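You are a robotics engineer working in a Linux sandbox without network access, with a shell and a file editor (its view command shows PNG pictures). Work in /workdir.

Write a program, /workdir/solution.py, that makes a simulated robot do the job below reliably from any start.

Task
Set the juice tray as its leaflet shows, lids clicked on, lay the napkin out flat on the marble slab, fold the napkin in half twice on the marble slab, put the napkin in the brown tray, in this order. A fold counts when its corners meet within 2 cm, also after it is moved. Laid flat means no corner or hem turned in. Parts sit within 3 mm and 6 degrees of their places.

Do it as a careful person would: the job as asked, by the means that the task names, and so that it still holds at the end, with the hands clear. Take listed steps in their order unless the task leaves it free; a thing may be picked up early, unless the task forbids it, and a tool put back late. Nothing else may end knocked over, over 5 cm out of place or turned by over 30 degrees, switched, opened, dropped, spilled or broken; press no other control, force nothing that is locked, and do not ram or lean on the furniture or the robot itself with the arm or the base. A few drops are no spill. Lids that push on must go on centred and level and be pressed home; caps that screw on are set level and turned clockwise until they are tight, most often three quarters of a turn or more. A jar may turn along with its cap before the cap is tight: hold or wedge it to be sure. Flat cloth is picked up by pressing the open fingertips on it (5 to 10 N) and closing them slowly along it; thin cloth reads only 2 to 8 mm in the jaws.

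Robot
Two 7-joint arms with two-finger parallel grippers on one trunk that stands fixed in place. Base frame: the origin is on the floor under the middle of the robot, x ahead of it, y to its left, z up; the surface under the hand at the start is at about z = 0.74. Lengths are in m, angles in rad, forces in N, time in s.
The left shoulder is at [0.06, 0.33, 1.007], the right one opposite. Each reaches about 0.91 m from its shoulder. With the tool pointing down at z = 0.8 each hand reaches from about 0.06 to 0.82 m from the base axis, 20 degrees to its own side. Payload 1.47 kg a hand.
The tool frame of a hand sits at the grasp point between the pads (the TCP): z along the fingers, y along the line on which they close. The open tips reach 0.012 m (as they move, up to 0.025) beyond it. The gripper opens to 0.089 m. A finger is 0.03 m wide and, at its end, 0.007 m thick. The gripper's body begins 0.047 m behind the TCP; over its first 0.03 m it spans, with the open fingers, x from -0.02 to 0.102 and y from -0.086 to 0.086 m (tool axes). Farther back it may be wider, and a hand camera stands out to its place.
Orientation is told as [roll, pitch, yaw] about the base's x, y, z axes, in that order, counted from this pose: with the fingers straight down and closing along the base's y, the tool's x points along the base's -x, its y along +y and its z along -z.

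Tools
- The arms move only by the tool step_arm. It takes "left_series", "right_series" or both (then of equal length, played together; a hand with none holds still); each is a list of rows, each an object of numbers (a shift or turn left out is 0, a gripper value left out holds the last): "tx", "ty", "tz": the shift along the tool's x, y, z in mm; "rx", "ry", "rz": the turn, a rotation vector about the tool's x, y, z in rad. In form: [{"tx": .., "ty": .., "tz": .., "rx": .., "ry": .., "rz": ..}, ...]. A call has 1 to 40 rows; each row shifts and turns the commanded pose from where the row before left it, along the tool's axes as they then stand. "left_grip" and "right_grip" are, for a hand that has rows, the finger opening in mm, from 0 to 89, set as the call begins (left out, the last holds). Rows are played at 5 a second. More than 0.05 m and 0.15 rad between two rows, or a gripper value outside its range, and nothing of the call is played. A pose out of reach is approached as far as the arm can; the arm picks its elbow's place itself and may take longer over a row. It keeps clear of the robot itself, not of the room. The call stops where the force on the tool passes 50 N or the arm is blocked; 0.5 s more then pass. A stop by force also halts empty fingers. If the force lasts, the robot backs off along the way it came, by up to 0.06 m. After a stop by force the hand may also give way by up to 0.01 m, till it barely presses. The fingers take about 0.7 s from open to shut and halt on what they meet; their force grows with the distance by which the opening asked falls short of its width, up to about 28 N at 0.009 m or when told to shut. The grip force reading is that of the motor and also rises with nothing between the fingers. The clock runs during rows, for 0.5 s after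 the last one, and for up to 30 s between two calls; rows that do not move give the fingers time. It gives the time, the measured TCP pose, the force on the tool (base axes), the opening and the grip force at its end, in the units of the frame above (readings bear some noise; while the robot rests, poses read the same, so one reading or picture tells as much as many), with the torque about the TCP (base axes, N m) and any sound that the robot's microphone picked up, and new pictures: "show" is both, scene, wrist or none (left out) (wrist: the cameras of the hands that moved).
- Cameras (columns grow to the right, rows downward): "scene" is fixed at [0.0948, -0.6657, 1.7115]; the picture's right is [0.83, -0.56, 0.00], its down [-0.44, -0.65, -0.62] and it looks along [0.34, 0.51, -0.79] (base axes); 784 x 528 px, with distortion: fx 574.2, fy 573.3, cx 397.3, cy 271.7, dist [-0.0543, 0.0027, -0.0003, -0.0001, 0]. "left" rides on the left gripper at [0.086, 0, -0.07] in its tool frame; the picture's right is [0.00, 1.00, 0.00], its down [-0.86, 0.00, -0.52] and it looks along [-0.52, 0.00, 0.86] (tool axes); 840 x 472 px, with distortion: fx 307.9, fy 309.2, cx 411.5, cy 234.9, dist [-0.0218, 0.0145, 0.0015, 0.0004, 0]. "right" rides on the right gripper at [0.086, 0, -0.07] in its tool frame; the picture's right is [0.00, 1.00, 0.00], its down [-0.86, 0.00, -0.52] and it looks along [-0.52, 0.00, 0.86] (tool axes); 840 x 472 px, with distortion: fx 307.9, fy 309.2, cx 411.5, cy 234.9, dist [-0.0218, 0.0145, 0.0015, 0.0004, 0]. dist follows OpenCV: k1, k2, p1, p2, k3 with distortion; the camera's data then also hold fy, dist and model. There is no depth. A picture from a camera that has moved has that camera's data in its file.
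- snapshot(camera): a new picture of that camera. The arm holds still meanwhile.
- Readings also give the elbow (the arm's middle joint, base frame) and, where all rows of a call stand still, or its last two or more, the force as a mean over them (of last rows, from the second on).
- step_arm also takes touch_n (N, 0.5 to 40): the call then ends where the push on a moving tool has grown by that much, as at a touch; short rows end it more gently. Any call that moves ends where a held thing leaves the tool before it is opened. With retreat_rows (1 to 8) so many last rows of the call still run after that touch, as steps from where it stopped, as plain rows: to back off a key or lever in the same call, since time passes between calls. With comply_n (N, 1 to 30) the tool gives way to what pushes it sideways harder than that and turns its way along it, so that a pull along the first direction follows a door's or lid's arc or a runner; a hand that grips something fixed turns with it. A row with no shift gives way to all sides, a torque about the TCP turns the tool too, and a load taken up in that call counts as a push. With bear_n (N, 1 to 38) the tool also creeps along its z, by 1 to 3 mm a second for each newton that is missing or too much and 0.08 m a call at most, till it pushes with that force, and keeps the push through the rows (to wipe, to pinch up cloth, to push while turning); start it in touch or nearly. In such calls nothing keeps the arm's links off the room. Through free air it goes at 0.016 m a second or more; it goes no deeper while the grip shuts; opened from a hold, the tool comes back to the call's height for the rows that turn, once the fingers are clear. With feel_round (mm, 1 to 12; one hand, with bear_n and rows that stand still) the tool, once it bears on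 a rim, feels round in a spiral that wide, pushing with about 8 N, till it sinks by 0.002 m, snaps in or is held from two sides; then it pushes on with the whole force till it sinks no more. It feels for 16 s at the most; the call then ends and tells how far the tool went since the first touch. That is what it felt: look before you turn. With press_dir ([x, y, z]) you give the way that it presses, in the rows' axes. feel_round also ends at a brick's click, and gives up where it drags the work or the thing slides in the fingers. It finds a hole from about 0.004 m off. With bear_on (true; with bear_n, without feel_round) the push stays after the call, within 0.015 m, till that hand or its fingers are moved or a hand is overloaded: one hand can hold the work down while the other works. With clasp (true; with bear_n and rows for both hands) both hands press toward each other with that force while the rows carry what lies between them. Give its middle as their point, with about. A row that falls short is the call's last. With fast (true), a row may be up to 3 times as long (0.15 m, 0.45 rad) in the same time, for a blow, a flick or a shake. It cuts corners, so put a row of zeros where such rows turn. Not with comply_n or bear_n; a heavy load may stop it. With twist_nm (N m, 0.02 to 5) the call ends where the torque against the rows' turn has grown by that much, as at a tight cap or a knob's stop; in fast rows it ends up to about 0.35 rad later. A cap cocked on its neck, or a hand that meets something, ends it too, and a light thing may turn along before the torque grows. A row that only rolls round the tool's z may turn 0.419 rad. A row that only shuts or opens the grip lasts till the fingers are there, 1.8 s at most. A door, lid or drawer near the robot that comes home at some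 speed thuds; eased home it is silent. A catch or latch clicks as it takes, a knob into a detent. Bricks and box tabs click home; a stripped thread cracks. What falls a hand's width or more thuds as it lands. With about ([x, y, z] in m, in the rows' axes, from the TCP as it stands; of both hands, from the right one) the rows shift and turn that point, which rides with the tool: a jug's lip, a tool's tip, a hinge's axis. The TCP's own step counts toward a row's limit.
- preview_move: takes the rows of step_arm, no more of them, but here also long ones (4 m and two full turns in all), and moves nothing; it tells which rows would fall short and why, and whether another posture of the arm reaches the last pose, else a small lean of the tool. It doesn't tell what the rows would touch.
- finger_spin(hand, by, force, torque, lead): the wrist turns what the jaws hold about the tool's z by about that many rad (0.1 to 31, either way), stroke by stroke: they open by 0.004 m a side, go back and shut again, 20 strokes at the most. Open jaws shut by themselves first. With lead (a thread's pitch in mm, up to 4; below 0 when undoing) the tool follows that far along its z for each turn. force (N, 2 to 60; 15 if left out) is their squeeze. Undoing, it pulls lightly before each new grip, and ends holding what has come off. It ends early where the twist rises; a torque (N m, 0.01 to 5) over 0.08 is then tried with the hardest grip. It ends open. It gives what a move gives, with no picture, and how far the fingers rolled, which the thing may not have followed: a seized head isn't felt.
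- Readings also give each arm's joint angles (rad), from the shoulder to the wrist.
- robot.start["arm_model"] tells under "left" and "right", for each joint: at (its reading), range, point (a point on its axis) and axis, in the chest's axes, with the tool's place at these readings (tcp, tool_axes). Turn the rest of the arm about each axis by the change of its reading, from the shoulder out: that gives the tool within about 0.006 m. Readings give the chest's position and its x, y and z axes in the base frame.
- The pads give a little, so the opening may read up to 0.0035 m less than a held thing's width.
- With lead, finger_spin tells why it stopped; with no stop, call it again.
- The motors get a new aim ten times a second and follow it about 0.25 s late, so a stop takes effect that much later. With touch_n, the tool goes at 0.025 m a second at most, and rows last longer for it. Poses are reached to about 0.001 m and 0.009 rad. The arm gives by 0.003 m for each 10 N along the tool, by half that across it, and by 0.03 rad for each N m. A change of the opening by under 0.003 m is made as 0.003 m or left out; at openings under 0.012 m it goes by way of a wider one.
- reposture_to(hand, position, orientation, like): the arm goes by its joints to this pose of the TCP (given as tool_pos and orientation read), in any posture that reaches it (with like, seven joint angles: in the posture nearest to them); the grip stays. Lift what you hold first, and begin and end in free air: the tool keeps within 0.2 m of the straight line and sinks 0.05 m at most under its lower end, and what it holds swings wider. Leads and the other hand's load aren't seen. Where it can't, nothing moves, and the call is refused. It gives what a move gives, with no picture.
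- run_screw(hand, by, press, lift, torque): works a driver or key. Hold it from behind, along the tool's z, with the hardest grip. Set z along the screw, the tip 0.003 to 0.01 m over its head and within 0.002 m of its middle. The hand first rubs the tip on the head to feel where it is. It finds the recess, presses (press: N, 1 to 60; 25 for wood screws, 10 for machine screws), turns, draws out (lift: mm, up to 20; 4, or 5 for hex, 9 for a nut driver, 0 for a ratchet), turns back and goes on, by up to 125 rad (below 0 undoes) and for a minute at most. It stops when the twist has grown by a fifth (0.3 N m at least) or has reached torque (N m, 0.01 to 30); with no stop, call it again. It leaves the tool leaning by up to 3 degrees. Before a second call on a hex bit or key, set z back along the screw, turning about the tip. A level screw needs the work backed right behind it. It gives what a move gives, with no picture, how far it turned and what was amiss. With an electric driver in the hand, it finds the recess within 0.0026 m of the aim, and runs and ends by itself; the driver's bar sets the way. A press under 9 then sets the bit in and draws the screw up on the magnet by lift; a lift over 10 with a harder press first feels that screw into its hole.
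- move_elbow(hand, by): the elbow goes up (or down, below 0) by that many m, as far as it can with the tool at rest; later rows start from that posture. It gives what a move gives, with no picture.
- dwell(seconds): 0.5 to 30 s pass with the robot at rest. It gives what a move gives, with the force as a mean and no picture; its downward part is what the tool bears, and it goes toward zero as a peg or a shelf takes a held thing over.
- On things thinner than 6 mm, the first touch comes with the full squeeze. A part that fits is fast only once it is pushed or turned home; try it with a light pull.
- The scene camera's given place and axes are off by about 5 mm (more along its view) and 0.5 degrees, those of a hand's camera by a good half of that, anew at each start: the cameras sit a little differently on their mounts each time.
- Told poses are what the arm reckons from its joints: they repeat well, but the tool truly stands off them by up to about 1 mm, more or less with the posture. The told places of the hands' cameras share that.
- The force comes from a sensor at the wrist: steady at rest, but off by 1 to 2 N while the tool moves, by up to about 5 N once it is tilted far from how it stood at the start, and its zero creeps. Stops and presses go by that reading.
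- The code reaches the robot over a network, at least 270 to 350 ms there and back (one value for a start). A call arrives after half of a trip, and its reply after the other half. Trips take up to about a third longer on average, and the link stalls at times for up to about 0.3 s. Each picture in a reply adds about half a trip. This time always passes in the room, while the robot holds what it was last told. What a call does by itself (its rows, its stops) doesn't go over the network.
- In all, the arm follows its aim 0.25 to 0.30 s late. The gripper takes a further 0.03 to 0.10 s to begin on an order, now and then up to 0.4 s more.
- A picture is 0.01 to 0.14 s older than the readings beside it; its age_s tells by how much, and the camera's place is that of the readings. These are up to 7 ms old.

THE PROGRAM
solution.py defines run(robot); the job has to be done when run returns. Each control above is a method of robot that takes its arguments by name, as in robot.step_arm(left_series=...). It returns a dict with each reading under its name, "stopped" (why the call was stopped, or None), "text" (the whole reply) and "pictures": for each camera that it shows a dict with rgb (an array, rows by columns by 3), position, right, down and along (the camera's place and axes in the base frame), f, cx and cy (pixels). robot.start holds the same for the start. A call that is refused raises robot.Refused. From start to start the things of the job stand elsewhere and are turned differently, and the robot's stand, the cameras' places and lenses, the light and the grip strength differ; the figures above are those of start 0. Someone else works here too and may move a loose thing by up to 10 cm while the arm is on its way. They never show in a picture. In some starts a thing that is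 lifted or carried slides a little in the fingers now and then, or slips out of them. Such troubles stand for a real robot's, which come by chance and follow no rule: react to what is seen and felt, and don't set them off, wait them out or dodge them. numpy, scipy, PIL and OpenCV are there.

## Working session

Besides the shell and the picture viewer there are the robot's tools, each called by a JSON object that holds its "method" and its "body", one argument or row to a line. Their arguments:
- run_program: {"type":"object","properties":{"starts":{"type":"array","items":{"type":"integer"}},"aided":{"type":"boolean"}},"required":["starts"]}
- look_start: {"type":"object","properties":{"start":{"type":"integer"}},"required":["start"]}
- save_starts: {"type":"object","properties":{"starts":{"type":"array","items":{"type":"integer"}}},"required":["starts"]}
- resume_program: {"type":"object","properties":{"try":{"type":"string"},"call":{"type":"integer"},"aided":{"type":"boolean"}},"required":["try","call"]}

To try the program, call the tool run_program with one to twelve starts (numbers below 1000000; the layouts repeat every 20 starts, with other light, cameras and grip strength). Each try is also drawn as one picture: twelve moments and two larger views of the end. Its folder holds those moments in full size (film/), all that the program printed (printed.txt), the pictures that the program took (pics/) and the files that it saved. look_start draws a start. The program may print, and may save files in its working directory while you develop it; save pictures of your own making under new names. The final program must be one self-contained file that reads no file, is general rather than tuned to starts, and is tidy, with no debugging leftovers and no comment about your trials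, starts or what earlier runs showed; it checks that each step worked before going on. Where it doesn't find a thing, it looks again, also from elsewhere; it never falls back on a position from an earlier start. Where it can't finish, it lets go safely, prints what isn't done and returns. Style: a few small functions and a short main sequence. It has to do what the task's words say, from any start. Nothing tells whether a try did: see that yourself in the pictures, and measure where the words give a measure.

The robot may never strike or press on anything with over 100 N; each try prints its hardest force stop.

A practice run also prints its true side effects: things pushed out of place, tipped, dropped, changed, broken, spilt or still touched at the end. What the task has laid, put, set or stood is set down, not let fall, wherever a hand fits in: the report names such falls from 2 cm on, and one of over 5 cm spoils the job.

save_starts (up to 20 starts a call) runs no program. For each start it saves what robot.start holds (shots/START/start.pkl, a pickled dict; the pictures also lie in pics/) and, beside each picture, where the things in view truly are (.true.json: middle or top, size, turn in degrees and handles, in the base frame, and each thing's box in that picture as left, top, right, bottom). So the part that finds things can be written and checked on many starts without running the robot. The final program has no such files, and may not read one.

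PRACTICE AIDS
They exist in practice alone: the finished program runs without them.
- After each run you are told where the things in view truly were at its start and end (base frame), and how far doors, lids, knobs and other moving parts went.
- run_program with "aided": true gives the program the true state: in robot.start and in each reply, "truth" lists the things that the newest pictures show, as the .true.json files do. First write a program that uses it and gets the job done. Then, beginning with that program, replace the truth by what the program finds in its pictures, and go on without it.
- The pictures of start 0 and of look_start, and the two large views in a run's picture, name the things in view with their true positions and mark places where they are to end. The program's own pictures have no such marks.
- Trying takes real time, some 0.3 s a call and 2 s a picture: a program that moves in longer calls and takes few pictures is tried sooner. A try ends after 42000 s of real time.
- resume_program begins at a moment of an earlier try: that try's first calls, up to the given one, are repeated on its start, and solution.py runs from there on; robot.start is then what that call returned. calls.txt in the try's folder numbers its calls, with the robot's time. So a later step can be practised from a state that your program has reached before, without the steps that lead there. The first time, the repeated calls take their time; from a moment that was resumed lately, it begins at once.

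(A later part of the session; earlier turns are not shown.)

```bash
cd /workdir; cat src/c_tray.py
```

```text
# ---------------------------------------------------------------- finding the tray's parts

@dataclass(eq=False)
class Kind:
    """A round thing: its edges, where its colour is read, its size and how it is held."""
    edges: np.ndarray
    skin: np.ndarray
    radius: float
    height: float
    foot: float = TABLE           # the level on which it stands at first
    grip: float = 0.0             # fingertips above its base
    opening: float = 0.0
    sink: float = 0.0             # from clear above its place down into it


TRAY_FLOOR = 0.746
RING_SPACING = 0.0655
SHAKER = Kind(np.r_[circle(10, 54, 16), arc(14.5, 41, 8), arc(15, 49, 8), arc(14.5, 0, 8), flanks((14.5, 5), (14.5, 38), 4)],
              np.r_[arc(14.5, 15, 4), arc(14.5, 30, 4)], 0.015, 0.054, grip=0.032, opening=0.055, sink=0.036)
CUP = Kind(np.r_[circle(27, 85, 20), circle(23.5, 85, 20), arc(22.5, 0, 8), flanks((23, 10), (26.5, 75), 5)],
           np.r_[arc(25, 40, 8), circle(25.3, 85, 8), circle(22, 70, 8)], 0.027, 0.085, grip=0.055, opening=0.08, sink=0.036)
LID = Kind(np.r_[circle(29, 14, 24), arc(29, 6, 8), circle(11, 28, 14), arc(11, 14, 6), circle(4.75, 26, 10)],
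           np.r_[circle(20, 14, 12), arc(11, 21, 4)], 0.029, 0.028, grip=0.0155, opening=0.045, sink=0.022)
STRAW = Kind(np.r_[circle(3, 145, 14), circle(4, 145, 6), flanks((4, 50), (4, 135), 6)],
             arc(4, 90, 4), 0.004, 0.145, foot=0.748, grip=0.117, opening=0.032, sink=0.125)
BEAKER = Kind(np.r_[circle(27, 55, 16), circle(24, 55, 16), flanks((24, 5), (27, 50), 3)], arc(25, 30, 6), 0.027, 0.055)
PUSHER = Kind(np.r_[circle(10.5, 82, 12), circle(20, 50, 14), flanks((13, 55), (13, 78), 3)], circle(7, 82, 6), 0.02, 0.082)
WIDE_RING = Kind(np.r_[circle(29, 13, 20), circle(24.5, 11, 20)], circle(27, 13, 8), 0.029, 0.014, foot=TRAY_FLOOR)
SMALL_RING = Kind(np.r_[circle(20, 12, 16), circle(16, 8, 16)], circle(18, 13, 8), 0.02, 0.014, foot=TRAY_FLOOR)

ORANGE, GREEN, WHITE = vec(0.58, -1.1), vec(-0.45, -0.85), vec(0.17, -0.27)    # log of red and of blue over green
LOOSE = {"shaker": (SHAKER, WHITE), "orange cup": (CUP, ORANGE), "green cup": (CUP, GREEN),
         "orange lid": (LID, ORANGE), "green lid": (LID, GREEN), "first straw": (STRAW, None),
         "second straw": (STRAW, None), "beaker": (BEAKER, None), "pusher": (PUSHER, None)}
THINGS = {**LOOSE, "near ring": (WIDE_RING, None), "middle ring": (SMALL_RING, None), "far ring": (WIDE_RING, None)}

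# The leaflet: each part, what it goes into or onto, and the level of its base there.
LEAFLET = (("shaker", "middle ring", TRAY_FLOOR), ("orange cup", "near ring", TRAY_FLOOR),
           ("green cup", "far ring", TRAY_FLOOR), ("orange lid", "orange cup", 0.825),
           ("green lid", "green cup", 0.825), ("first straw", "orange lid", 0.75), ("second straw", "green lid", 0.75))


def off_colour(views, name, base, **pose):
    """How far the colour of what is seen at base lies from that of the named thing."""
    kind, tint = THINGS[name]
    samples = [view.colours(view.posed(kind.skin, base[None], **pose)[:, :, 0]) for view in views]
    samples = np.concatenate([colours[seen] for colours, seen in samples])
    if tint is None or not len(samples):
        return 0.0
    red, green, blue = np.log(np.median(samples, 0))
    return np.hypot(red - green - tint[0], 0.5 * (blue - green - tint[1]))


class Scene:
    """Where the tray's parts and their neighbours stand, as the right hand's camera has seen them."""

    def __init__(self, rig, slab):
        self.rig, self.slab, self.places, self.set, self.surveys = rig, slab, {}, [], 0

    def overview(self):
        """Views along the table, from other sides each time."""
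        swing = (0, 0.6, -0.6)[self.surveys % 3]
        self.surveys += 1
        self.rig.rise("right", 1.0)
        self.rig.reposture("right", at(self.slab + (0, -0.2), 1.05), 4.4)
        tag('survey')  #D
        return [self.rig.look("right", reaching("right", at(self.slab + (0, y), 1.03), yaw + swing))
                for y, yaw in ((-0.18, 4.71), (-0.45, 4.71), (-0.64, 1.57), (-0.38, 1.57))]

    def choose(self, name, views, peaks):
        """Takes the best of the peaks that has the thing's colour and is not another thing."""
        others = [self.places[other] for other in LOOSE if other != name and other in self.places]
        free = [(score - 0.25 * off_colour(views, name, base), base) for score, base in peaks
                if all(apart(base, other) > 0.02 for other in others)]
        score, base = max(free, key=lambda peak: peak[0], default=(0, None))
        log('   choose', name, round(score, 2), mm(base), err(name, base), np.round(sorted([f[0] for f in free])[-3:-1], 2))  #D
        if score > 0.22:
            self.places[name] = at(base, self.floor(base, LOOSE[name][0]))

    def floor(self, place, kind):
        if "middle ring" not in self.places or kind is STRAW:
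            return kind.foot
        middle, along = self.tray()
        inside = abs((place[:2] - middle) @ along) < 0.1 and -0.21 < (place[:2] - middle) @ (-along[1], along[0]) < 0.1
        return TRAY_FLOOR if inside else TABLE

    def tray(self):
        """The middle of the tray's napkin compartment, and the direction of its row of rings."""
        along = unit((self.places["far ring"] - self.places["near ring"])[:2])
        return self.places["middle ring"][:2] + 0.1575 * vec(-along[1], along[0]), along

    def survey(self):
        """Finds the rings and all that has not been set yet."""
        views, area = self.overview(), (self.slab + (-0.2, -0.78), self.slab + (0.3, -0.08))
        rings = scan(views, WIDE_RING.edges, lattice(*area, 0.002, TRAY_FLOOR))
        pairs = [(first + second, near, far) for first, near in rings for second, far in rings
                 if abs(apart(near, far) - 2 * RING_SPACING) < 0.008 and far[0] - near[0] > 0.1]
        score, near, far = max(pairs, key=lambda pair: pair[0], default=(0, None, None))
        log('   rings', round(score, 2), near, far)  #D
        if score > 0.8:
            self.places.update({"near ring": near, "middle ring": (near + far) / 2, "far ring": far})
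        wanted = [name for name in LOOSE if name not in self.set]
        self.places = {name: place for name, place in self.places.items() if name not in wanted}
        peaks = {kind: scan(views, kind.edges, lattice(*area, 0.002, kind.foot)) for kind in {LOOSE[n][0] for n in wanted}}
        for name in wanted:
            self.choose(name, views, peaks[LOOSE[name][0]])

    def search(self, name):
        """Looks from three sides for a thing that is no longer where it was."""
        centre, kind = self.places.pop(name)[:2], LOOSE[name][0]
        self.rig.rise("right", 1.0)
        tag('search' + name)  #D
        yaws = bearing("right", centre) + vec(1.1, np.pi, 5.2)
        views = [self.rig.look("right", reaching("right", at(centre - 0.02 * towards(yaw), 0.98), yaw)) for yaw in yaws]
        self.choose(name, views, scan(views, kind.edges, lattice(centre - 0.14, centre + 0.14, 0.002, kind.foot)))

    def sight(self, name, view, base, reach):
        """The place of a thing that the view shows upright within reach of base, or None."""
        found, score = refine([view], THINGS[name][0].edges, base, reach)
        log('   sight', name, round(score, 2), round(off_colour([view], name, found), 2), mm(found - base, 1), err(name, found))  #D
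        return found if score - 0.15 * off_colour([view], name, found) > 0.33 else None

    def measure(self, name, base, yaw):
        """Looks at a thing from straight above; gives its place, or None if it is not there."""
        self.rig.rise("right", 0.94)
        tag('over' + name)  #D
        view = self.rig.look("right", reaching("right", at(base[:2] + 0.055 * towards(yaw), 0.92), yaw))
        return self.sight(name, view, base, 0.012)

    def locate(self, name, choose_yaw):
        """A thing's exact place and the yaw from which it was seen; searches anew where it is missing."""
        for attempt in range(5):
            if name in self.places:
                yaw = choose_yaw(self.places[name])
                found = self.measure(name, self.places[name], yaw)
                if found is not None:
                    self.places[name] = found
                    return found, yaw
            if attempt == 0 and name in self.places and name in LOOSE:
                self.search(name)
            else:
                self.survey()
        raise Trouble(f"the {name} was not found standing")

    def obstacles(self, but):
        return [(self.places[name], kind.radius, self.places[name][2] + kind.height)
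                for name, (kind, _) in LOOSE.items() if name != but and name in self.places]

    def room(self, name, tip, yaw):
        """The hand's distance from other things and from the leaflet, as boxes stacked over its fingertips."""
        half = LOOSE[name][0].opening / 2
        forward, across, gaps = -towards(yaw), towards(yaw + np.pi / 2), [0.035]
        for back, front, wide, rise in ((-0.017, 0.017, half + 0.012, 0), (-0.02, 0.02, half + 0.042, 0.03),
                                        (-0.02, 0.102, 0.086, 0.07), (-0.042, 0.11, 0.086, 0.1)):
            for base, radius, top in self.obstacles(name):
                x, y = (base - tip)[:2] @ forward, (base - tip)[:2] @ across
                if top + 0.006 > tip[2] + rise:
                    gaps.append(np.hypot(max(back - x, x - front, 0), max(abs(y) - wide, 0)) - radius)
            farthest = tip[0] + max(back * forward[0], front * forward[0]) + wide * abs(across[0])
            gaps.append(self.slab[0] + 0.245 + 0.7 * (tip[2] + rise - TABLE) - farthest)
        return min(gaps)

    def best_yaw(self, name, base):
        """The yaw that leaves the most room to hold the named part at base."""
        tip, (position, axes) = base + LOOSE[name][0].grip * UP, self.rig.aim["right"]
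        now, out = wrist_turn("right", position, yaw_and_lean(axes)[0]), bearing("right", base)
        turns = [np.pi] if apart(base[:2], SHOULDER["right"]) < 0.232 else np.arange(0.6, 5.75, 0.13)
        return out + max(turns, key=lambda turn: self.room(name, tip, out + turn) - 0.001 * abs(turn - now))


# ---------------------------------------------------------------- setting the tray

def keep_hold(rig, hand, least):
    if rig.width(hand) < least:
        raise Slipped


def pick(scene, name):
    """Grips a standing part; gives the place of its base and the tool's yaw."""
    rig, kind = scene.rig, LOOSE[name][0]
    for _ in range(4):
        base, yaw = scene.locate(name, lambda place: scene.best_yaw(name, place))
        position, axes = reaching("right", base + kind.grip * UP, yaw)
        position += 0.015 * abs(axes[2, 0]) * UP
        over = position + (kind.height - kind.grip + 0.012) * UP
        rig.go("right", (at(over, max(over[2], 0.94)), axes), grip=kind.opening)
        rig.move({"right": [(over, axes)]})
        tag('near' + name)  #D
        if scene.sight(name, rig.look("right"), base, 0.005) is None:
            continue
        rig.move({"right": [(position, axes)]}, touch_n=6)
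        if rig.pose("right")[0][2] < position[2] + 0.007:
            rig.shift(["right"], grip=0, hold=2)
            log('   gripped', name, mm(rig.width("right"), 1), mm(rig.pose("right")[0] - position, 1), 'room', mm(scene.room(name, base + kind.grip * UP, yaw)))  #D
            return base, yaw
        rig.rise("right", 1.0)
        rig.reposture("right", rig.aim["right"][0], np.pi)
    raise Trouble(f"the {name} could not be gripped")


def carry(scene, name, base, goal, turn):
    """Carries a part, as low as is safe, till it hangs over its goal; gives the pose that seats it."""
    rig, kind = scene.rig, LOOSE[name][0]
    start, axes = rig.pose("right")
    spin, hang = turned(turn * UP), start[2] - base[2]
    seat = goal + spin @ (start - base), spin @ axes
    level = max(goal[2] + kind.sink, 0.81 if kind is STRAW else 0.782) + hang
    for place, radius, top in scene.obstacles(name):
        gap = apart(np.linspace(base, goal, 30), place).min() - radius
        level = max(level, top + (0.02 + hang if gap < kind.radius + 0.012 else 0.005 if gap < 0.075 else
                                  -0.035 if gap < 0.14 else -1))
    for pose in ((at(start, level), axes), (at(seat[0], level), seat[1]), (seat[0] + kind.sink * UP, seat[1])):
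        keep_hold(rig, "right", 0.004)
        rig.go("right", pose, step=0.025)
    keep_hold(rig, "right", 0.004)
    return seat


def lower_in(rig, kind, seat):
    """Lowers a part into its seat; where it lands on the rim, gives way to that or feels round."""
    def height():
        return rig.pose("right")[0][2] - seat[0][2]

    for way_in in ({"comply_n": 1.5}, {"feel_round": 4}, {"feel_round": 9}, None):
        rig.shift(["right"], (seat[0][2] - 0.005 - rig.aim["right"][0][2]) * UP, touch_n=4, step=0.005)
        keep_hold(rig, "right", 0.004)
        log('   down', mm(rig.pose("right")[0] - seat[0], 1), rig.force("right"))  #D
        if height() < (0.009 if kind is LID else 0.004) or way_in is None:
            break
        rig.shift(["right"], hold=10, bear_n=8, **way_in)
        log('   felt', mm(rig.pose("right")[0] - seat[0], 1), way_in, rig.force("right"))  #D
    if height() > 0.025:
        raise Trouble("a part does not go into its place")


def click_on(rig, snaps):
    """Presses a lid ever harder till it is heard to snap home."""
    for press in ({"bear_n": 12, "comply_n": 2}, {"bear_n": 24, "comply_n": 2}, {"bear_n": 38, "comply_n": 2},
                  {"bear_n": 38, "feel_round": 3}):
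        if rig.snaps == snaps:
            rig.shift(["right"], hold=8, **press)
    rig.shift(["right"], 0.0003 * rig.force("right")[2] * UP)


def set_part(scene, name, onto, level):
    """Puts one part in its place and checks that it sits there."""
    rig, kind, covered = scene.rig, LOOSE[name][0], False
    for _ in range(5):
        if not covered:
            target, yaw = scene.locate(onto, lambda place: scene.best_yaw(name, at(place, level)))
        goal, snaps = at(target, level), rig.snaps
        base, first_yaw = pick(scene, name)
        try:
            lower_in(rig, kind, carry(scene, name, base, goal + offset(name), yaw - first_yaw))  #D
            #F lower_in(rig, kind, carry(scene, name, base, goal, yaw - first_yaw))
            if kind is LID:
                click_on(rig, snaps)
        except Slipped:
            log('   SLIPPED', name, mm(rig.pose("right")[0]))  #D
            print(f"The {name} slipped out of the fingers.")
        let_go = rig.pose("right")[0]
        rig.shift(["right"], grip=max(rig.width("right"), 2 * kind.radius * (kind is not LID)) + 0.02, hold=1)
        found = scene.measure(name, goal, yaw)
        covered = found is not None
        scene.places[name] = found if covered else at(let_go, scene.floor(let_go, kind))
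        log('   SET', name, rig.snaps - snaps, None if found is None else mm((found - target)[:2], 1), truth(name, goal))  #D
        if covered and apart(found, goal) < 0.007 and (kind is not LID or rig.snaps > snaps):
            scene.set.append(name)
            return
    raise Trouble(f"the {name} does not sit in its place")


def set_tray(scene):
    for name, onto, level in LEAFLET:
        set_part(scene, name, onto, level)
    scene.rig.park("right")
```

```bash
cd /workdir; cat src/build.py; cat dev/x_off.py; for s in 14 26 31; do echo ==== $s; tail -n 28 runs/041_start$s/log.txt | cut -c1-200; tail -n 5 runs/041_start$s/printed.txt | cut -c1-200; done
```

```text
# build.py dev [extra main file] | final
import sys,glob,re
mode=sys.argv[1]; fs=sorted(glob.glob('/workdir/src/[a-z]_*.py'))
src='\n\n\n'.join(open(f).read().strip('\n') for f in fs)+'\n'
if mode=='final':
    src='\n'.join(l for l in src.split('\n') if not l.rstrip().endswith('#D')).replace('#F ','')
else:
    src=src.replace('\nTABLE = 0.74','\n'+open('/workdir/src/hooks.py').read()+'\nTABLE = 0.74',1)
    if len(sys.argv)>2: src+='\n\n'+open(sys.argv[2]).read()
open('/workdir/dev/sol.py','w').write(src)
if mode!='lib': open('/workdir/solution.py','w').write(src)
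compile(src,'solution.py','exec'); print('built',mode,len(src.split('\n')),'lines')
def run(robot):
    robot = spy_on(robot); rig = Rig(robot); k=variant('a41')
    rs=np.random.RandomState(k); size=[0.003,0.0045][k%2]
    for n,_,_ in LEAFLET: OFFSET[n]=at(size*towards(rs.uniform(0,6.3)),0)
    log('OFFSETS',{n:mm(v[:2],1) for n,v in OFFSET.items()})
    try:
        scene = Scene(rig, find_slab(rig)); log('SLAB', mm(scene.slab), truth('marble slab'))
        set_tray(scene)
    except Exception: log(traceback.format_exc()[-400:])
==== 14
   choose green lid 0.33 [220,-264,740] err[3,-3] [0.13 0.24]
   choose first straw 0.48 [492,-340,748] err[3,-1] [0.26 0.45]
   choose second straw 0.45 [532,-326,748] err[1,-1] [0.24 0.26]
   choose beaker 0.38 [258,-372,740] err[3,0] [0.21 0.25]
   choose pusher 0.39 [424,-410,740] err[4,0] [0.18 0.19]
   sight green lid 0.15 0.11 [-0.1,1.7,0.0] err[3,-1]
   rings 0.49 [ 0.38  -0.188  0.746] [ 0.514 -0.194  0.746]
   choose green lid 0.26 [220,-264,740] err[3,-3] [0.02 0.21]
   choose first straw 0.43 [532,-326,748] err[1,-1] [0.27 0.36]
   choose second straw 0.36 [490,-340,748] err[1,-1] [0.25 0.27]
   choose beaker 0.41 [258,-372,740] err[3,0] [0.2 0.2]
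   choose pusher 0.38 [424,-410,740] err[4,0] [0.18 0.19]
   sight green lid 0.17 0.12 [-0.1,2.2,0.0] err[3,-1]
   rings 0.52 [ 0.376 -0.19   0.746] [ 0.514 -0.192  0.746]
   choose green lid 0.38 [222,-262,740] err[5,-1] [0.09 0.22]
   choose first straw 0.46 [532,-326,748] err[1,-1] [0.22 0.34]
   choose second straw 0.34 [490,-340,748] err[1,-1] [0.22 0.22]
   choose beaker 0.51 [258,-370,740] err[3,2] [0.24 0.33]
   choose pusher 0.23 [348,-412,740] err[-72,-2] [0.19 0.22]
e, name)
                      ~~~~^^^^^^^^^^^^^
  File "solution.py", line 628, in pick
    base, yaw = scene.locate(name, lambda place: scene.best_yaw(name, place))
                ~~~~~~~~~~~~^^^^^^^^^^^^^^^^^^^^^^^^^^^^^^^^^^^^^^^^^^^^^^^^^
  File "solution.py", line 589, in locate
    raise Trouble(f"the {name} was not found standing")
<run_path>.Trouble: the green lid was not found standing

==== 26
   SET orange lid 1 [1.5,-0.6] true[429,-243,839] t0
   sight green cup 0.63 0.11 [0.1,0.1,0.0] err[2,-2]
   sight green lid 0.82 0.08 [0.4,-0.6,0.0] err[2,-2]
   sight green lid 0.71 0.18 [-0.1,-0.1,0.0] err[2,-2]
   gripped green lid 21.3 [-0.2,0.1,0.1] room 35
   down [0.4,-0.8,5.8] [ 0.3 -0.1  0.4]
[143] t=311 bear_n=38 feel_round=3 |r [570,-245,871] F[0.7, 0.6, 7.9] w21.3 g25  {'the right tool went since the first touch': [-0.002, 0.0, 0.0005]} W662
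   sight green lid 0.45 0.12 [3.9,-4.6,0.0] err[3,-1]
   SET green lid 0 [3.9,-4.6] true[565,-245,843] t11
   sight green lid 0.46 0.15 [0.1,0.1,0.0] err[3,-1]
   sight green lid 0.31 0.16 [-4.8,1.3,0.0] err[-2,0]
   sight green lid 0.45 0.13 [0.1,-0.1,0.0] err[3,-1]
   sight green lid 0.3 0.14 [-5.0,1.3,0.0] err[-2,0]
   sight green lid 0.47 0.12 [-0.1,-0.1,0.0] err[3,-1]
   sight green lid 0.32 0.15 [-4.8,1.3,0.0] err[-2,0]
   sight green lid 0.47 0.12 [-0.1,0.1,0.0] err[3,-1]
   sight green lid 0.3 0.15 [-4.7,0.8,0.0] err[-2,0]
^^^^
  File "solution.py", line 721, in set_tray
    set_part(scene, name, onto, level)
    ~~~~~~~~^^^^^^^^^^^^^^^^^^^^^^^^^^
  File "solution.py", line 698, in set_part
    base, first_yaw = pick(scene, name)
                      ~~~~^^^^^^^^^^^^^
  File "solution.py", line 644, in pick
    raise Trouble(f"the {name} could not be gripped")
<run_path>.Trouble: the green lid could not be gripped

==== 31
   sight green cup 0.63 0.13 [0.4,0.4,0.0] err[-2,0]
   sight green lid 0.85 0.12 [-0.4,0.1,0.0] err[-2,-1]
   sight green lid 0.75 0.19 [-0.3,-0.3,0.0] err[-3,-1]
   gripped green lid 21.5 [0.0,0.6,-0.1] room 35
   down [1.4,-0.4,6.0] [-0.1  0.3 -0.3]
   sight green lid 0.89 0.14 [0.1,1.8,0.0] err[-2,-1]
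   SET green lid 1 [0.1,1.8] true[610,-291,839] t0
   sight orange lid 0.84 0.12 [-0.1,0.2,0.0] err[-2,0]
   sight first straw 0.64 0.0 [0.8,-1.0,0.0] err[-2,0]
   sight first straw 0.74 0.0 [0.4,0.3,0.0] err[-2,0]
   gripped first straw 8.1 [-0.4,0.1,0.5] room 19
   down [0.1,0.1,102.7] [-0.4  0.9  0.3]
   felt [1.9,0.3,102.3] {'comply_n': 1.5} [-0.9  0.4  7.2]
   down [1.2,0.3,102.7] [-0.2  0.2  0.1]
[168] t=383 bear_n=8 feel_round=4 |r [482,-291,994] F[-0.9, 0.2, 8.2] w7.5 g26  {'the right tool went since the first touch': [0.0002, -0.0002, -0.0005]} W839
   felt [1.3,-0.0,102.0] {'feel_round': 4} [-0.9  0.2  8.2]
   down [1.2,0.2,101.9] [-0.2  0.5  0.4]
[170] t=402 bear_n=8 feel_round=9 |r [477,-288,994] F[-0.3, -0.4, 8.8] w7.5 g25  {'the right tool went since the first touch': [-0.0051, 0.0021, -0.0008]} W906
   felt [-3.7,2.5,101.4] {'feel_round': 9} [-0.3 -0.4  8.8]
   down [-4.0,2.8,101.5] [-0.3  0.6  0.7]
^^^^^^^^^^^^^^^^^^^^^^
  File "solution.py", line 700, in set_part
    lower_in(rig, kind, carry(scene, name, base, goal + offset(name), yaw - first_yaw))  #D
    ~~~~~~~~^^^^^^^^^^^^^^^^^^^^^^^^^^^^^^^^^^^^^^^^^^^^^^^^^^^^^^^^^^^^^^^^^^^^^^^^^^^
  File "solution.py", line 679, in lower_in
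    raise Trouble("a part does not go into its place")
<run_path>.Trouble: a part does not go into its place
```

```bash
cd /workdir; cat dev/cl.py; cat dev/core.py
```

```text
from dbg import *
BOTH=('left','right')
def reaching(hand, tip, yaw, lean=(0, 0)):
    """The pose that puts the fingertips there, leaning out or in as far as the arm needs."""
    out = unit(tip[:2] - SHOULDER[hand])
    for extra in sorted(np.arange(-0.5, 1.0, 0.025), key=abs):
        axes = frame(yaw, np.array(lean) + extra * out)
        wrist = tip - 0.289 * axes[:, 2] - at(SHOULDER[hand], 1.007)
        if np.linalg.norm(wrist) < 0.69 and np.linalg.norm(wrist[:2]) > 0.215:
            break
    return tip - TIP * axes[:, 2], axes
def tip_of(rig,h): return rig.aim[h][0]+TIP*rig.aim[h][1][:,2]
def stt(rig,hs): return ' '.join(f"{h[0]}:w{rig.width(h)*1000:.1f},g{rig.state[h+'_grasp_force']:.0f},z{rig.pose(h)[0][2]*1000:.0f},F{rig.force(h)[2]:.1f}" for h in hs)+f" t{rig.state['time']:.1f}"
def reach_of_tips(w): return 0.025-0.013*(max(w-0.02,0)/0.069)**2.2
def pinch(rig,tg,w=0.05,f=8,lift=0.02,mid=0.0045,z=0.0):
    """tg: hand -> (xy,yaw); hands are above already"""
    low=TABLE+z+0.006-(0.025-reach_of_tips(w))
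    rig.move({h:[reaching(h,at(p,low+0.03),y),reaching(h,at(p,low),y)] for h,(p,y) in tg.items()},grip=w)
    rig.shift(tg,hold=3,bear_n=f); o=stt(rig,tg)
    weak=list(tg)
    for k in range(3):
        rig.shift(weak,grip=mid if k==0 else max(rig.width(h) for h in weak)+0.004,bear_n=f if k==0 else 3,hold=2); o+=' | '+stt(rig,weak)
        rig.shift(weak,grip=0,hold=1); o+=' | '+stt(rig,weak)
        weak=[h for h in tg if rig.state[h+'_grasp_force']<15 or rig.width(h)>0.008]
        if not weak: break
    rig.shift(tg,(0,0,lift),step=0.01); log(f'[{rig.robot.n}] pinch',w,f,o,'|',stt(rig,tg))
    for h in tg: rig.aim[h]=(rig.pose(h)[0],rig.aim[h][1])
    return [rig.width(h) for h in tg]
def above(rig,h,p,yaw,z=0.12,**kw):
    P,R=reaching(h,at(p,TABLE+z),yaw); rig.go(h,P,yaw,yaw_and_lean(R)[1],**kw)
def toplook(rig,spy,S,tag=''):
    rig.go('left',at(S[:2]+vec(0.0,-0.05),TABLE+0.2),4.71,(0,0.35),grip=0.089); spy.tag='_'+tag; v=rig.look('left'); spy.tag=''; spy.nap(tag); return v

def gaps(c,tag):
    d=lambda i,j: mm(c[i,:2]-c[j,:2])
    log('   gaps',tag,'0-3',d(0,3),'1-2',d(1,2),'0-1',d(0,1),'3-2',d(3,2),'max',mm(max(np.linalg.norm(a-b) for a in c for b in c)))
def drag(rig,tg,f=3,step=0.01):
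    """tg: hand -> (xy, yaw, shift xy)"""
    rig.move({h:[reaching(h,at(p,TABLE+0.04),y),reaching(h,at(p,TABLE+0.005),y)] for h,(p,y,d) in tg.items()},grip=0.02)
    rig.shift(tg,hold=5,bear_n=f); o=stt(rig,tg)
    rig.move({h:[(rig.aim[h][0]+at(d,0),rig.aim[h][1])] for h,(p,y,d) in tg.items()},step=step,bear_n=f)
    log('drag',o,'|',stt(rig,tg),[rig.force(h) for h in tg])
    rig.shift(tg,(0,0,0.04))
def lowest(axes,w): return 0.015*abs(axes[2,0])+(w/2+0.007)*abs(axes[2,1])
def fold1(rig,spy,S,c,w=0.06,f=8,inset=0.028,xr=None,dx=0):
    L=(c[0]+c[3])/2; Rr=(c[1]+c[2])/2; u=unit(L-Rr); L=L-inset*u+vec(dx,0); Rr=Rr+inset*u+vec(dx,0); a=heading(u); half=np.linalg.norm(L-Rr)/2
    above(rig,'left',L,a+np.pi,0.06); above(rig,'right',Rr,a,0.06)
    pinch(rig,{'left':(L,a+np.pi),'right':(Rr,a)},w,f)
    X=np.clip(0.36,S[0]-0.14,S[0])+w/2; H=0.1435-w/2
    def hem(x,h,lean=0): return {'left':reaching('left',vec(x,S[1]+half,TABLE+h),4.712,(lean,0)),'right':reaching('right',vec(x,S[1]-half,TABLE+h),1.571,(lean,0))}
    def path(pts):
        ps=[hem(*q) for q in pts]; return {h:[q[h] for q in ps] for h in BOTH}
    rig.move(path([(L[0],H+0.02),(X+0.2,H+0.025)]),step=0.025,hold=3); gaps(spy.nap(),'hang')
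    rig.move(path([(X+0.18,H,0),(X+0.14,H-0.018,0.05),(X+0.09,H-0.035,0.15),(X+0.04,0.045,0.35),(X,0.014,0.55)]),step=0.02)
    rig.shift(BOTH,grip=0.02,hold=1)
    rig.move(path([(X-0.035,0.032,0.55),(X-0.035,0.1,0.3)]),step=0.02)
    above(rig,'right',S+vec(-0.1,-0.4),1.57,0.22)
    toplook(rig,spy,S,'fold1'); c=spy.nap(); gaps(c,'fold1'); log('call',spy.n); return c[:,:2]
def fold2(rig,spy,S,c,w=0.07,f=8,dy=0,dx=-0.066,edge=False):
    h='left'; L=(c[0]+c[3])/2; Rr=(c[1]+c[2])/2; u=unit(L-Rr); a=heading(u)+np.pi/2
    p=(L+Rr)/2+dx*vec(u[1],-u[0])+dy*u
    above(rig,h,p,a,0.06); pinch(rig,{h:(p,a)},w,f,z=0.003)
    Y=S[1]-0.08+w/2; H=0.1435-w/2
    P=lambda y,z,l=0: reaching(h,vec(p[0],y,TABLE+z),3.1416,(0,l))
    rig.move({h:[P(p[1],H+0.05)]},step=0.025,hold=3); gaps(spy.nap(),'hang'); log(stt(rig,[h]))
    if edge:
        E=S[1]+0.24
        rig.move({h:[P(E+0.07,H+0.05),P(E+0.07,0.045),P(E-0.05,0.04,0.3),P(Y+0.03,0.035,0.4),P(Y,0.016,0.45)]},step=0.025)
    else:
        rig.move({h:[P(Y+0.25,H+0.05)]},step=0.025,hold=3)
        rig.move({h:[P(Y+0.22,H+0.015),P(Y+0.16,H-0.015,0.05),P(Y+0.09,H-0.04,0.15),P(Y+0.04,0.04,0.35),P(Y,0.016,0.45)]},step=0.02)
    gaps(spy.nap(),'laid')
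    rig.shift([h],grip=0.02,hold=1)
    rig.move({h:[P(Y-0.035,0.05,0.4),P(Y-0.035,0.1,0.2)]},step=0.02)
    toplook(rig,spy,S,'fold2'); c=spy.nap(); gaps(c,'fold2'); log('call',spy.n); return c[:,:2]

def transfer(rig,spy,S,c,mode,w=0.055,f=8,IN=0.042):
    h='left'; T=S+vec(0.08,-0.31); C=c.mean(0); F=TABLE+0.006
    if mode=='corner':
        d=unit(vec(1,1)); p=C-IN*d; a=2.356
        above(rig,h,p,a,0.06); pinch(rig,{h:(p,a)},w,f,z=0.005)
        H=0.193-IN-w/2+0.005
        P=lambda s,z,l=0: reaching(h,at(T+s*d,F+z),a,l*-d)
        rig.move({h:[reaching(h,at(p,TABLE+H+0.05),a),P(-0.11,H+0.04)]},step=0.025,hold=3); gaps(spy.nap(),'hang')
        e=0.097-IN
        rig.move({h:[P(-0.1,H+0.005),P(-0.06,H-0.02),P(-0.02,H-0.05),P(e,0.03)]},step=0.02); gaps(spy.nap(),'laid')
        rig.shift([h],at(0.02*d,0),grip=0.05,step=0.01)
    else:
        p=C+{'centre':vec(-0.068,-0.068),'side':vec(-0.03,-0.068)}[mode]; a=3.1416
        above(rig,h,p,a,0.06); pinch(rig,{h:(p,a)},w,f,z=0.005)
        q=T+p-C+0.068
        rig.move({h:[reaching(h,at(p,TABLE+0.14),a),reaching(h,at(q+vec(-0.06*(mode=='side'),0),TABLE+0.14),a)]},step=0.025,hold=3); gaps(spy.nap(),'hang')
        rig.move({h:[reaching(h,at(q+vec(-0.05*(mode=='side'),0),F+0.09),a),reaching(h,at(q,F+0.015),a)]},step=0.015)
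        rig.shift([h],grip=0.06,hold=2)
    rig.shift([h],(0,0,0.08))
    rig.go(h,at(T+vec(-0.08,0.05),TABLE+0.18),4.71,(0.2,0),grip=0.089); rig.look(h); gaps(spy.nap(),'tray')

def park(rig,h):
    s=1 if h=='left' else -1
    rig.go(h,vec(0.3,s*0.55,1.03),np.pi-s*0.6)
def tipped(tip,yaw,lean):
    R=frame(yaw,lean); return tip-TIP*R[:,2],R
def slide(rig,h,p,yaw,d,w=0.089,f=3,turn=0):
    low=TABLE+0.008-(0.025-reach_of_tips(w))
    above(rig,h,p,yaw,0.06,grip=w); rig.move({h:[reaching(h,at(p,low),yaw)]})
    rig.shift([h],hold=5,bear_n=f); o=stt(rig,[h])
    rig.move({h:[(rig.aim[h][0]+at(d,0),turned([0,0,turn])@rig.aim[h][1])]},step=0.012,bear_n=f); log('slide',o,'|',stt(rig,[h]),rig.force(h))
    rig.shift([h],(0,0,0.05))
def page(rig,spy,S,c,dx=0.045,over=0.035,end_lean=0.9,top=0.075):
    h='left'; E=S[1]+0.24; L=(c[0]+c[3])/2; Rr=(c[1]+c[2])/2
    if L[1]<E: slide(rig,h,L+vec(-0.068,-0.06),4.712,vec(0,E+over-L[1]),w=0.075)
    rig.shift([h],(0,0,0.1)); rig.reposture(h,vec(0.42,0.3,1.0),4.0)
    rig.go(h,at((L[0]-0.068,E-0.13),TABLE+0.2),4.71,(0,0.35),grip=0.089); spy.tag='_over'; rig.look(h); c=spy.nap('over'); gaps(c,'over'); c=c[:,:2]
    L=(c[0]+c[3])/2; Rr=(c[1]+c[2])/2; x=L[0]-dx
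    rig.go(h,vec(x,E+0.06,TABLE+0.12),np.pi,(0,-0.6))
    P=lambda y,z,l,x=x: tipped(vec(x,y,TABLE+z),np.pi,(0,l))
    rig.move({h:[P(E+0.07,0.0,-1.5),P(E+0.008,0.002,-1.5)]},grip=0.06); spy.tag='_at'; rig.look(h)
    rig.shift([h],grip=0.012,hold=1); rig.shift([h],grip=0,hold=2); log('grip',stt(rig,[h]),rig.force(h)); spy.nap('gripped'); rig.look(h)
    g=L[1]-(E+0.008); y0=E+0.008; y1=Rr[1]+g; x1=Rr[0]-dx
    pts=[(0.02,0.02,-1.2),(0.12,0.05,-0.8),(0.3,top,-0.3),(0.55,top,0.15),(0.8,0.05,0.55),(0.95,0.025,end_lean*0.9),(1,0.012,end_lean)]
    rig.move({h:[P(y0+s*(y1-y0),z,l,x+s*(x1-x)) for s,z,l in pts]},step=0.02,touch_n=12); gaps(spy.nap('turned'),'turned'); log(stt(rig,[h]),rig.state['left_joint angles']); spy.tag='_turned'; rig.look(h)
    rig.shift([h],grip=0.012,hold=2)
    rig.move({h:[P(y1-0.035,0.016,end_lean,x1),P(y1-0.05,0.1,0.3,x1)]},step=0.015)
    toplook(rig,spy,S+vec(0,0.05),'fold2'); c=spy.nap(); gaps(c,'fold2'); log('call',spy.n); return c[:,:2]
def edge_take(rig,spy,x,E):
    h='left'; P=lambda y,z,l: tipped(vec(x,y,TABLE+z),np.pi,(0,l))
    rig.go(h,vec(x,E+0.06,TABLE+0.12),np.pi,(0,-0.6))
    rig.move({h:[P(E+0.07,-0.012,-1.65),P(E+0.002,-0.012,-1.65)]},grip=0.054); spy.tag='_at'; rig.look(h)
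    rig.move({h:[P(E+0.008,-0.002,-1.65),P(E+0.012,0.02,-1.6)]},step=0.008); rig.look(h); spy.nap('scooped')
    rig.move({h:[P(E+0.012,0.008,-1.55)]},grip=0.012,hold=1); rig.shift([h],grip=0,hold=2); log('grip',stt(rig,[h]),rig.force(h)); gaps(spy.nap('gripped'),'gripped'); rig.look(h)
def to_tray(rig,spy,S,c,over=0.035,dx=0.045,lean=0.75):
    h='left'; E=S[1]+0.24; T=S+vec(0.08,-0.31); C=c.mean(0)+vec(-0.068,0.068)
    if c[0,1]>E: C=c.mean(0)+0.068
    else: slide(rig,h,C,4.712,vec(0,E+over-0.068-C[1]),w=0.075,turn=-np.pi)
    rig.go(h,at((C[0],E-0.13),TABLE+0.2),4.71,(0,0.35),grip=0.089); spy.tag='_over'; rig.look(h); c=spy.nap('over'); gaps(c,'over'); c=c[:,:2].mean(0)
    x=c[0]+dx; edge_take(rig,spy,x,E); x1=T[0]-0.068+dx
    P=lambda x,y,z,l: tipped(vec(x,y,TABLE+z),np.pi,(0,l))
    rig.move({h:[P(x,E+0.008,0.03,-1.3),P(x,E-0.02,0.08,-0.8),P(x,E-0.06,0.17,-0.3),P(x1,T[1]-0.07,0.17,-0.3)]},step=0.025); gaps(spy.nap(),'hang'); spy.tag='_hang'; rig.look(h)
    rig.move({h:[P(x1,T[1]+y,z+0.006,l) for y,z,l in [(-0.065,0.115,-0.3),(-0.04,0.09,-0.45),(0,0.055,-0.65),(0.035,0.016,-lean)]]},step=0.015,touch_n=12); gaps(spy.nap(),'laid'); spy.tag='_laid'; rig.look(h)
    rig.shift([h],grip=rig.width(h)+0.014,hold=2); spy.nap('opened')
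    rig.move({h:[P(x1,T[1]+0.07,0.035,-lean),P(x1,T[1]+0.09,0.1,-0.4)]},step=0.015)
    rig.go(h,at(T+vec(-0.05,0.1),TABLE+0.18),2.2,(0.2,-0.3),grip=0.089); spy.tag='_tray'; rig.look(h); gaps(spy.nap(),'tray')
import cv2
import numpy as np
from scipy import ndimage
from scipy.optimize import least_squares
from scipy.spatial.transform import Rotation

TABLE = 0.74
TIP = 0.025                       # nearly shut fingertips beyond the TCP
SHOULDER = {"left": np.array([0.06, 0.33]), "right": np.array([0.06, -0.33])}
FINGERS_DOWN = np.diag([-1.0, 1.0, -1.0])


class Trouble(Exception):
    """A step that could not be done."""


# ---------------------------------------------------------------- geometry

def vec(*values):
    return np.array(values, float)


def at(xy, z):
    return vec(xy[0], xy[1], z)


def unit(v):
    return v / np.linalg.norm(v)


def heading(v):
    return np.arctan2(v[1], v[0])


def towards(angle):
    return vec(np.cos(angle), np.sin(angle))


def wrap(angle):
    return (angle + np.pi) % (2 * np.pi) - np.pi


def turned(rotvec):
    return Rotation.from_rotvec(rotvec).as_matrix()


def frame(yaw, lean=(0, 0)):
    """Tool axes for a yaw, with the fingers leaning along the level vector lean (rad)."""
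    return turned([lean[1], -lean[0], 0]) @ turned([0, 0, yaw]) @ FINGERS_DOWN


def yaw_and_lean(axes):
    sideways = np.linalg.norm(axes[:2, 2])
    lean = axes[:2, 2] * np.arctan2(sideways, -axes[2, 2]) / max(sideways, 1e-9)
    return heading(-(turned([-lean[1], lean[0], 0]) @ axes)[:, 0]), lean


def wrist_turn(hand, position, yaw):
    """The yaw counted from the arm's own direction; the wrist cannot pass through 0."""
    return (yaw - heading(position[:2] - SHOULDER[hand])) % (2 * np.pi)


class View:
    """A hand camera's picture, with its told pose corrected by fix (shift, rotation vector)."""

    def __init__(self, picture, fix):
        told = np.array([picture["right"], picture["down"], picture["along"]]).T
        self.picture, self.rgb = picture, picture["rgb"]
        self.origin = np.array(picture["position"]) + told @ fix[:3]
        self.axes = told @ turned(fix[3:])
        self.lens = np.array([[picture["f"], 0, picture["cx"]], [0, picture["fy"], picture["cy"]], [0, 0, 1]])
        self.dist = np.array(picture["dist"], float)

    def pixels(self, points):
        local = (np.asarray(points) - self.origin) @ self.axes
        x, y = np.moveaxis(local[..., :2] / np.maximum(local[..., 2:], 1e-3), -1, 0)
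        k1, k2, p1, p2, k3 = self.dist
        r2 = np.minimum(x * x + y * y, 4.0)
        gain = 1 + r2 * (k1 + r2 * (k2 + r2 * k3))
        bent = np.stack([x * gain + 2 * p1 * x * y + p2 * (r2 + 2 * x * x),
                         y * gain + 2 * p2 * x * y + p1 * (r2 + 2 * y * y)], -1)
        return bent * np.diag(self.lens)[:2] + self.lens[:2, 2]

    def rays(self, pixels):
        flat = cv2.undistortPoints(np.array(pixels, float).reshape(-1, 1, 2), self.lens, self.dist)[:, 0]
        return np.c_[flat, np.ones(len(flat))] @ self.axes.T

    def on_plane(self, pixels, z):
        rays = self.rays(pixels)
        return self.origin[:2] + rays[:, :2] * ((z - self.origin[2]) / rays[:, 2:])

    def sample(self, image, points):
        uv = self.pixels(points).astype(np.float32)
        return cv2.remap(image, uv[..., 0], uv[..., 1], cv2.INTER_LINEAR)


class Grid:
    """A level square of cells; rows run along x and columns along y."""

    def __init__(self, centre, half, z, cell=0.001):
        self.corner, self.cell, self.z = np.array(centre[:2]) - half, cell, z
        count = int(2 * half / cell)
        self.points = self.place(np.stack(np.meshgrid(np.arange(count), np.arange(count)), -1))

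    def place(self, column_row):
        xy = self.corner + np.asarray(column_row, float)[..., ::-1] * self.cell
        return np.concatenate([xy, np.full(xy.shape[:-1] + (1,), self.z)], -1)


# ---------------------------------------------------------------- the robot

class Rig:
    """Keeps the commanded pose and the camera correction of both hands."""

    def __init__(self, robot):
        self.robot, self.state = robot, robot.start
        self.aim = {hand: self.pose(hand) for hand in SHOULDER}
        self.fix = {hand: np.zeros(6) for hand in SHOULDER}

    def pose(self, hand):
        axes = Rotation.from_euler("xyz", self.state[hand + "_orientation"]).as_matrix() @ FINGERS_DOWN
        return np.array(self.state[hand + "_tool_pos"]), axes

    def width(self, hand):
        return self.state[hand + "_grip_width"]

    def force(self, hand):
        return np.array(self.state[hand + "_force"])

    def rows(self, paths, step):
        """Cuts the hands' ways into rows of equal number."""
        rows = {hand: [] for hand in paths}
        now = {hand: self.aim[hand] for hand in paths}
        for goals in zip(*paths.values()):
            legs = {hand: (position - now[hand][0], Rotation.from_matrix(now[hand][1].T @ axes).as_rotvec())
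                    for hand, (position, axes) in zip(paths, goals)}
            count = int(max(max(np.linalg.norm(shift) / step, np.linalg.norm(turn) / 0.14)
                            for shift, turn in legs.values()) - 1e-6) + 1
            for hand, (shift, turn) in legs.items():
                for i in range(count):
                    local = (now[hand][1] @ turned(turn * i / count)).T @ shift
                    values = np.r_[local * 1000, turn] / count
                    rows[hand].append(dict(zip(("tx", "ty", "tz", "rx", "ry", "rz"), values.tolist())))
            now = dict(zip(paths, goals))
        return rows

    def move(self, paths, grip=None, step=0.045, hold=0, **options):
        """Leads hands through lists of (position, axes); tells whether they got to the end."""
        rows = {hand: series + [{"tx": 0.0}] * hold for hand, series in self.rows(paths, step).items()}
        grips = {} if grip is None else {hand + "_grip": float(np.clip(grip * 1000, 0, 89)) for hand in paths}
        for first in range(0, len(next(iter(rows.values()))), 40):
            series = {hand + "_series": rows[hand][first:first + 40] for hand in paths}
            self.state = self.robot.step_arm(**series, **grips, **options)
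            cut = self.state["stopped"] or any("out of reach" in key for key in self.state)
            if cut:
                break
        for hand, path in paths.items():
            (position, axes), (wanted, wanted_axes) = self.pose(hand), path[-1]
            free = np.linalg.norm(self.force(hand)) < 4
            astray = cut or "bear_n" in options or free and np.linalg.norm(position - wanted) > 0.002
            turned_away = cut or free and np.linalg.norm(axes - wanted_axes) > 0.02
            self.aim[hand] = position if astray else wanted, axes if turned_away else wanted_axes
        return not cut

    def shift(self, hands, by=(0, 0, 0), **options):
        return self.move({hand: [(self.aim[hand][0] + by, self.aim[hand][1])] for hand in hands}, **options)

    def way(self, hand, position, yaw, lean=(0, 0), count=12):
        """A straight way on which the wrist turns the way round that its joint allows."""
        start, axes = self.aim[hand]
        start_yaw, start_lean = yaw_and_lean(axes)
        turns = wrist_turn(hand, start, start_yaw), wrist_turn(hand, position, yaw)
        poses = []
        for s in np.linspace(0, 1, count + 1)[1:]:
            here = start + s * (position - start)
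            here_yaw = heading(here[:2] - SHOULDER[hand]) + turns[0] + s * (turns[1] - turns[0])
            poses.append((here, frame(here_yaw, start_lean + s * (np.array(lean) - start_lean))))
        return poses

    def go(self, hand, position, yaw, lean=(0, 0), **options):
        return self.move({hand: self.way(hand, position, yaw, lean, 4)}, **options)

    def reposture(self, hand, position, yaw):
        """Goes by the joints to an upright pose, with the elbow up and the wrist not flipped."""
        like = [-heading(position[:2] - SHOULDER[hand]), 0, 0, 2, 0, 1.2, wrist_turn(hand, position, yaw) - np.pi]
        self.state = self.robot.reposture_to(hand=hand, position=position.tolist(),
                                             orientation=[0, 0, float(wrap(yaw))], like=[float(a) for a in like])
        self.aim[hand] = position, frame(yaw)

    def look(self, hand):
        return View(self.robot.snapshot(camera=hand)["pictures"][hand], self.fix[hand])
```

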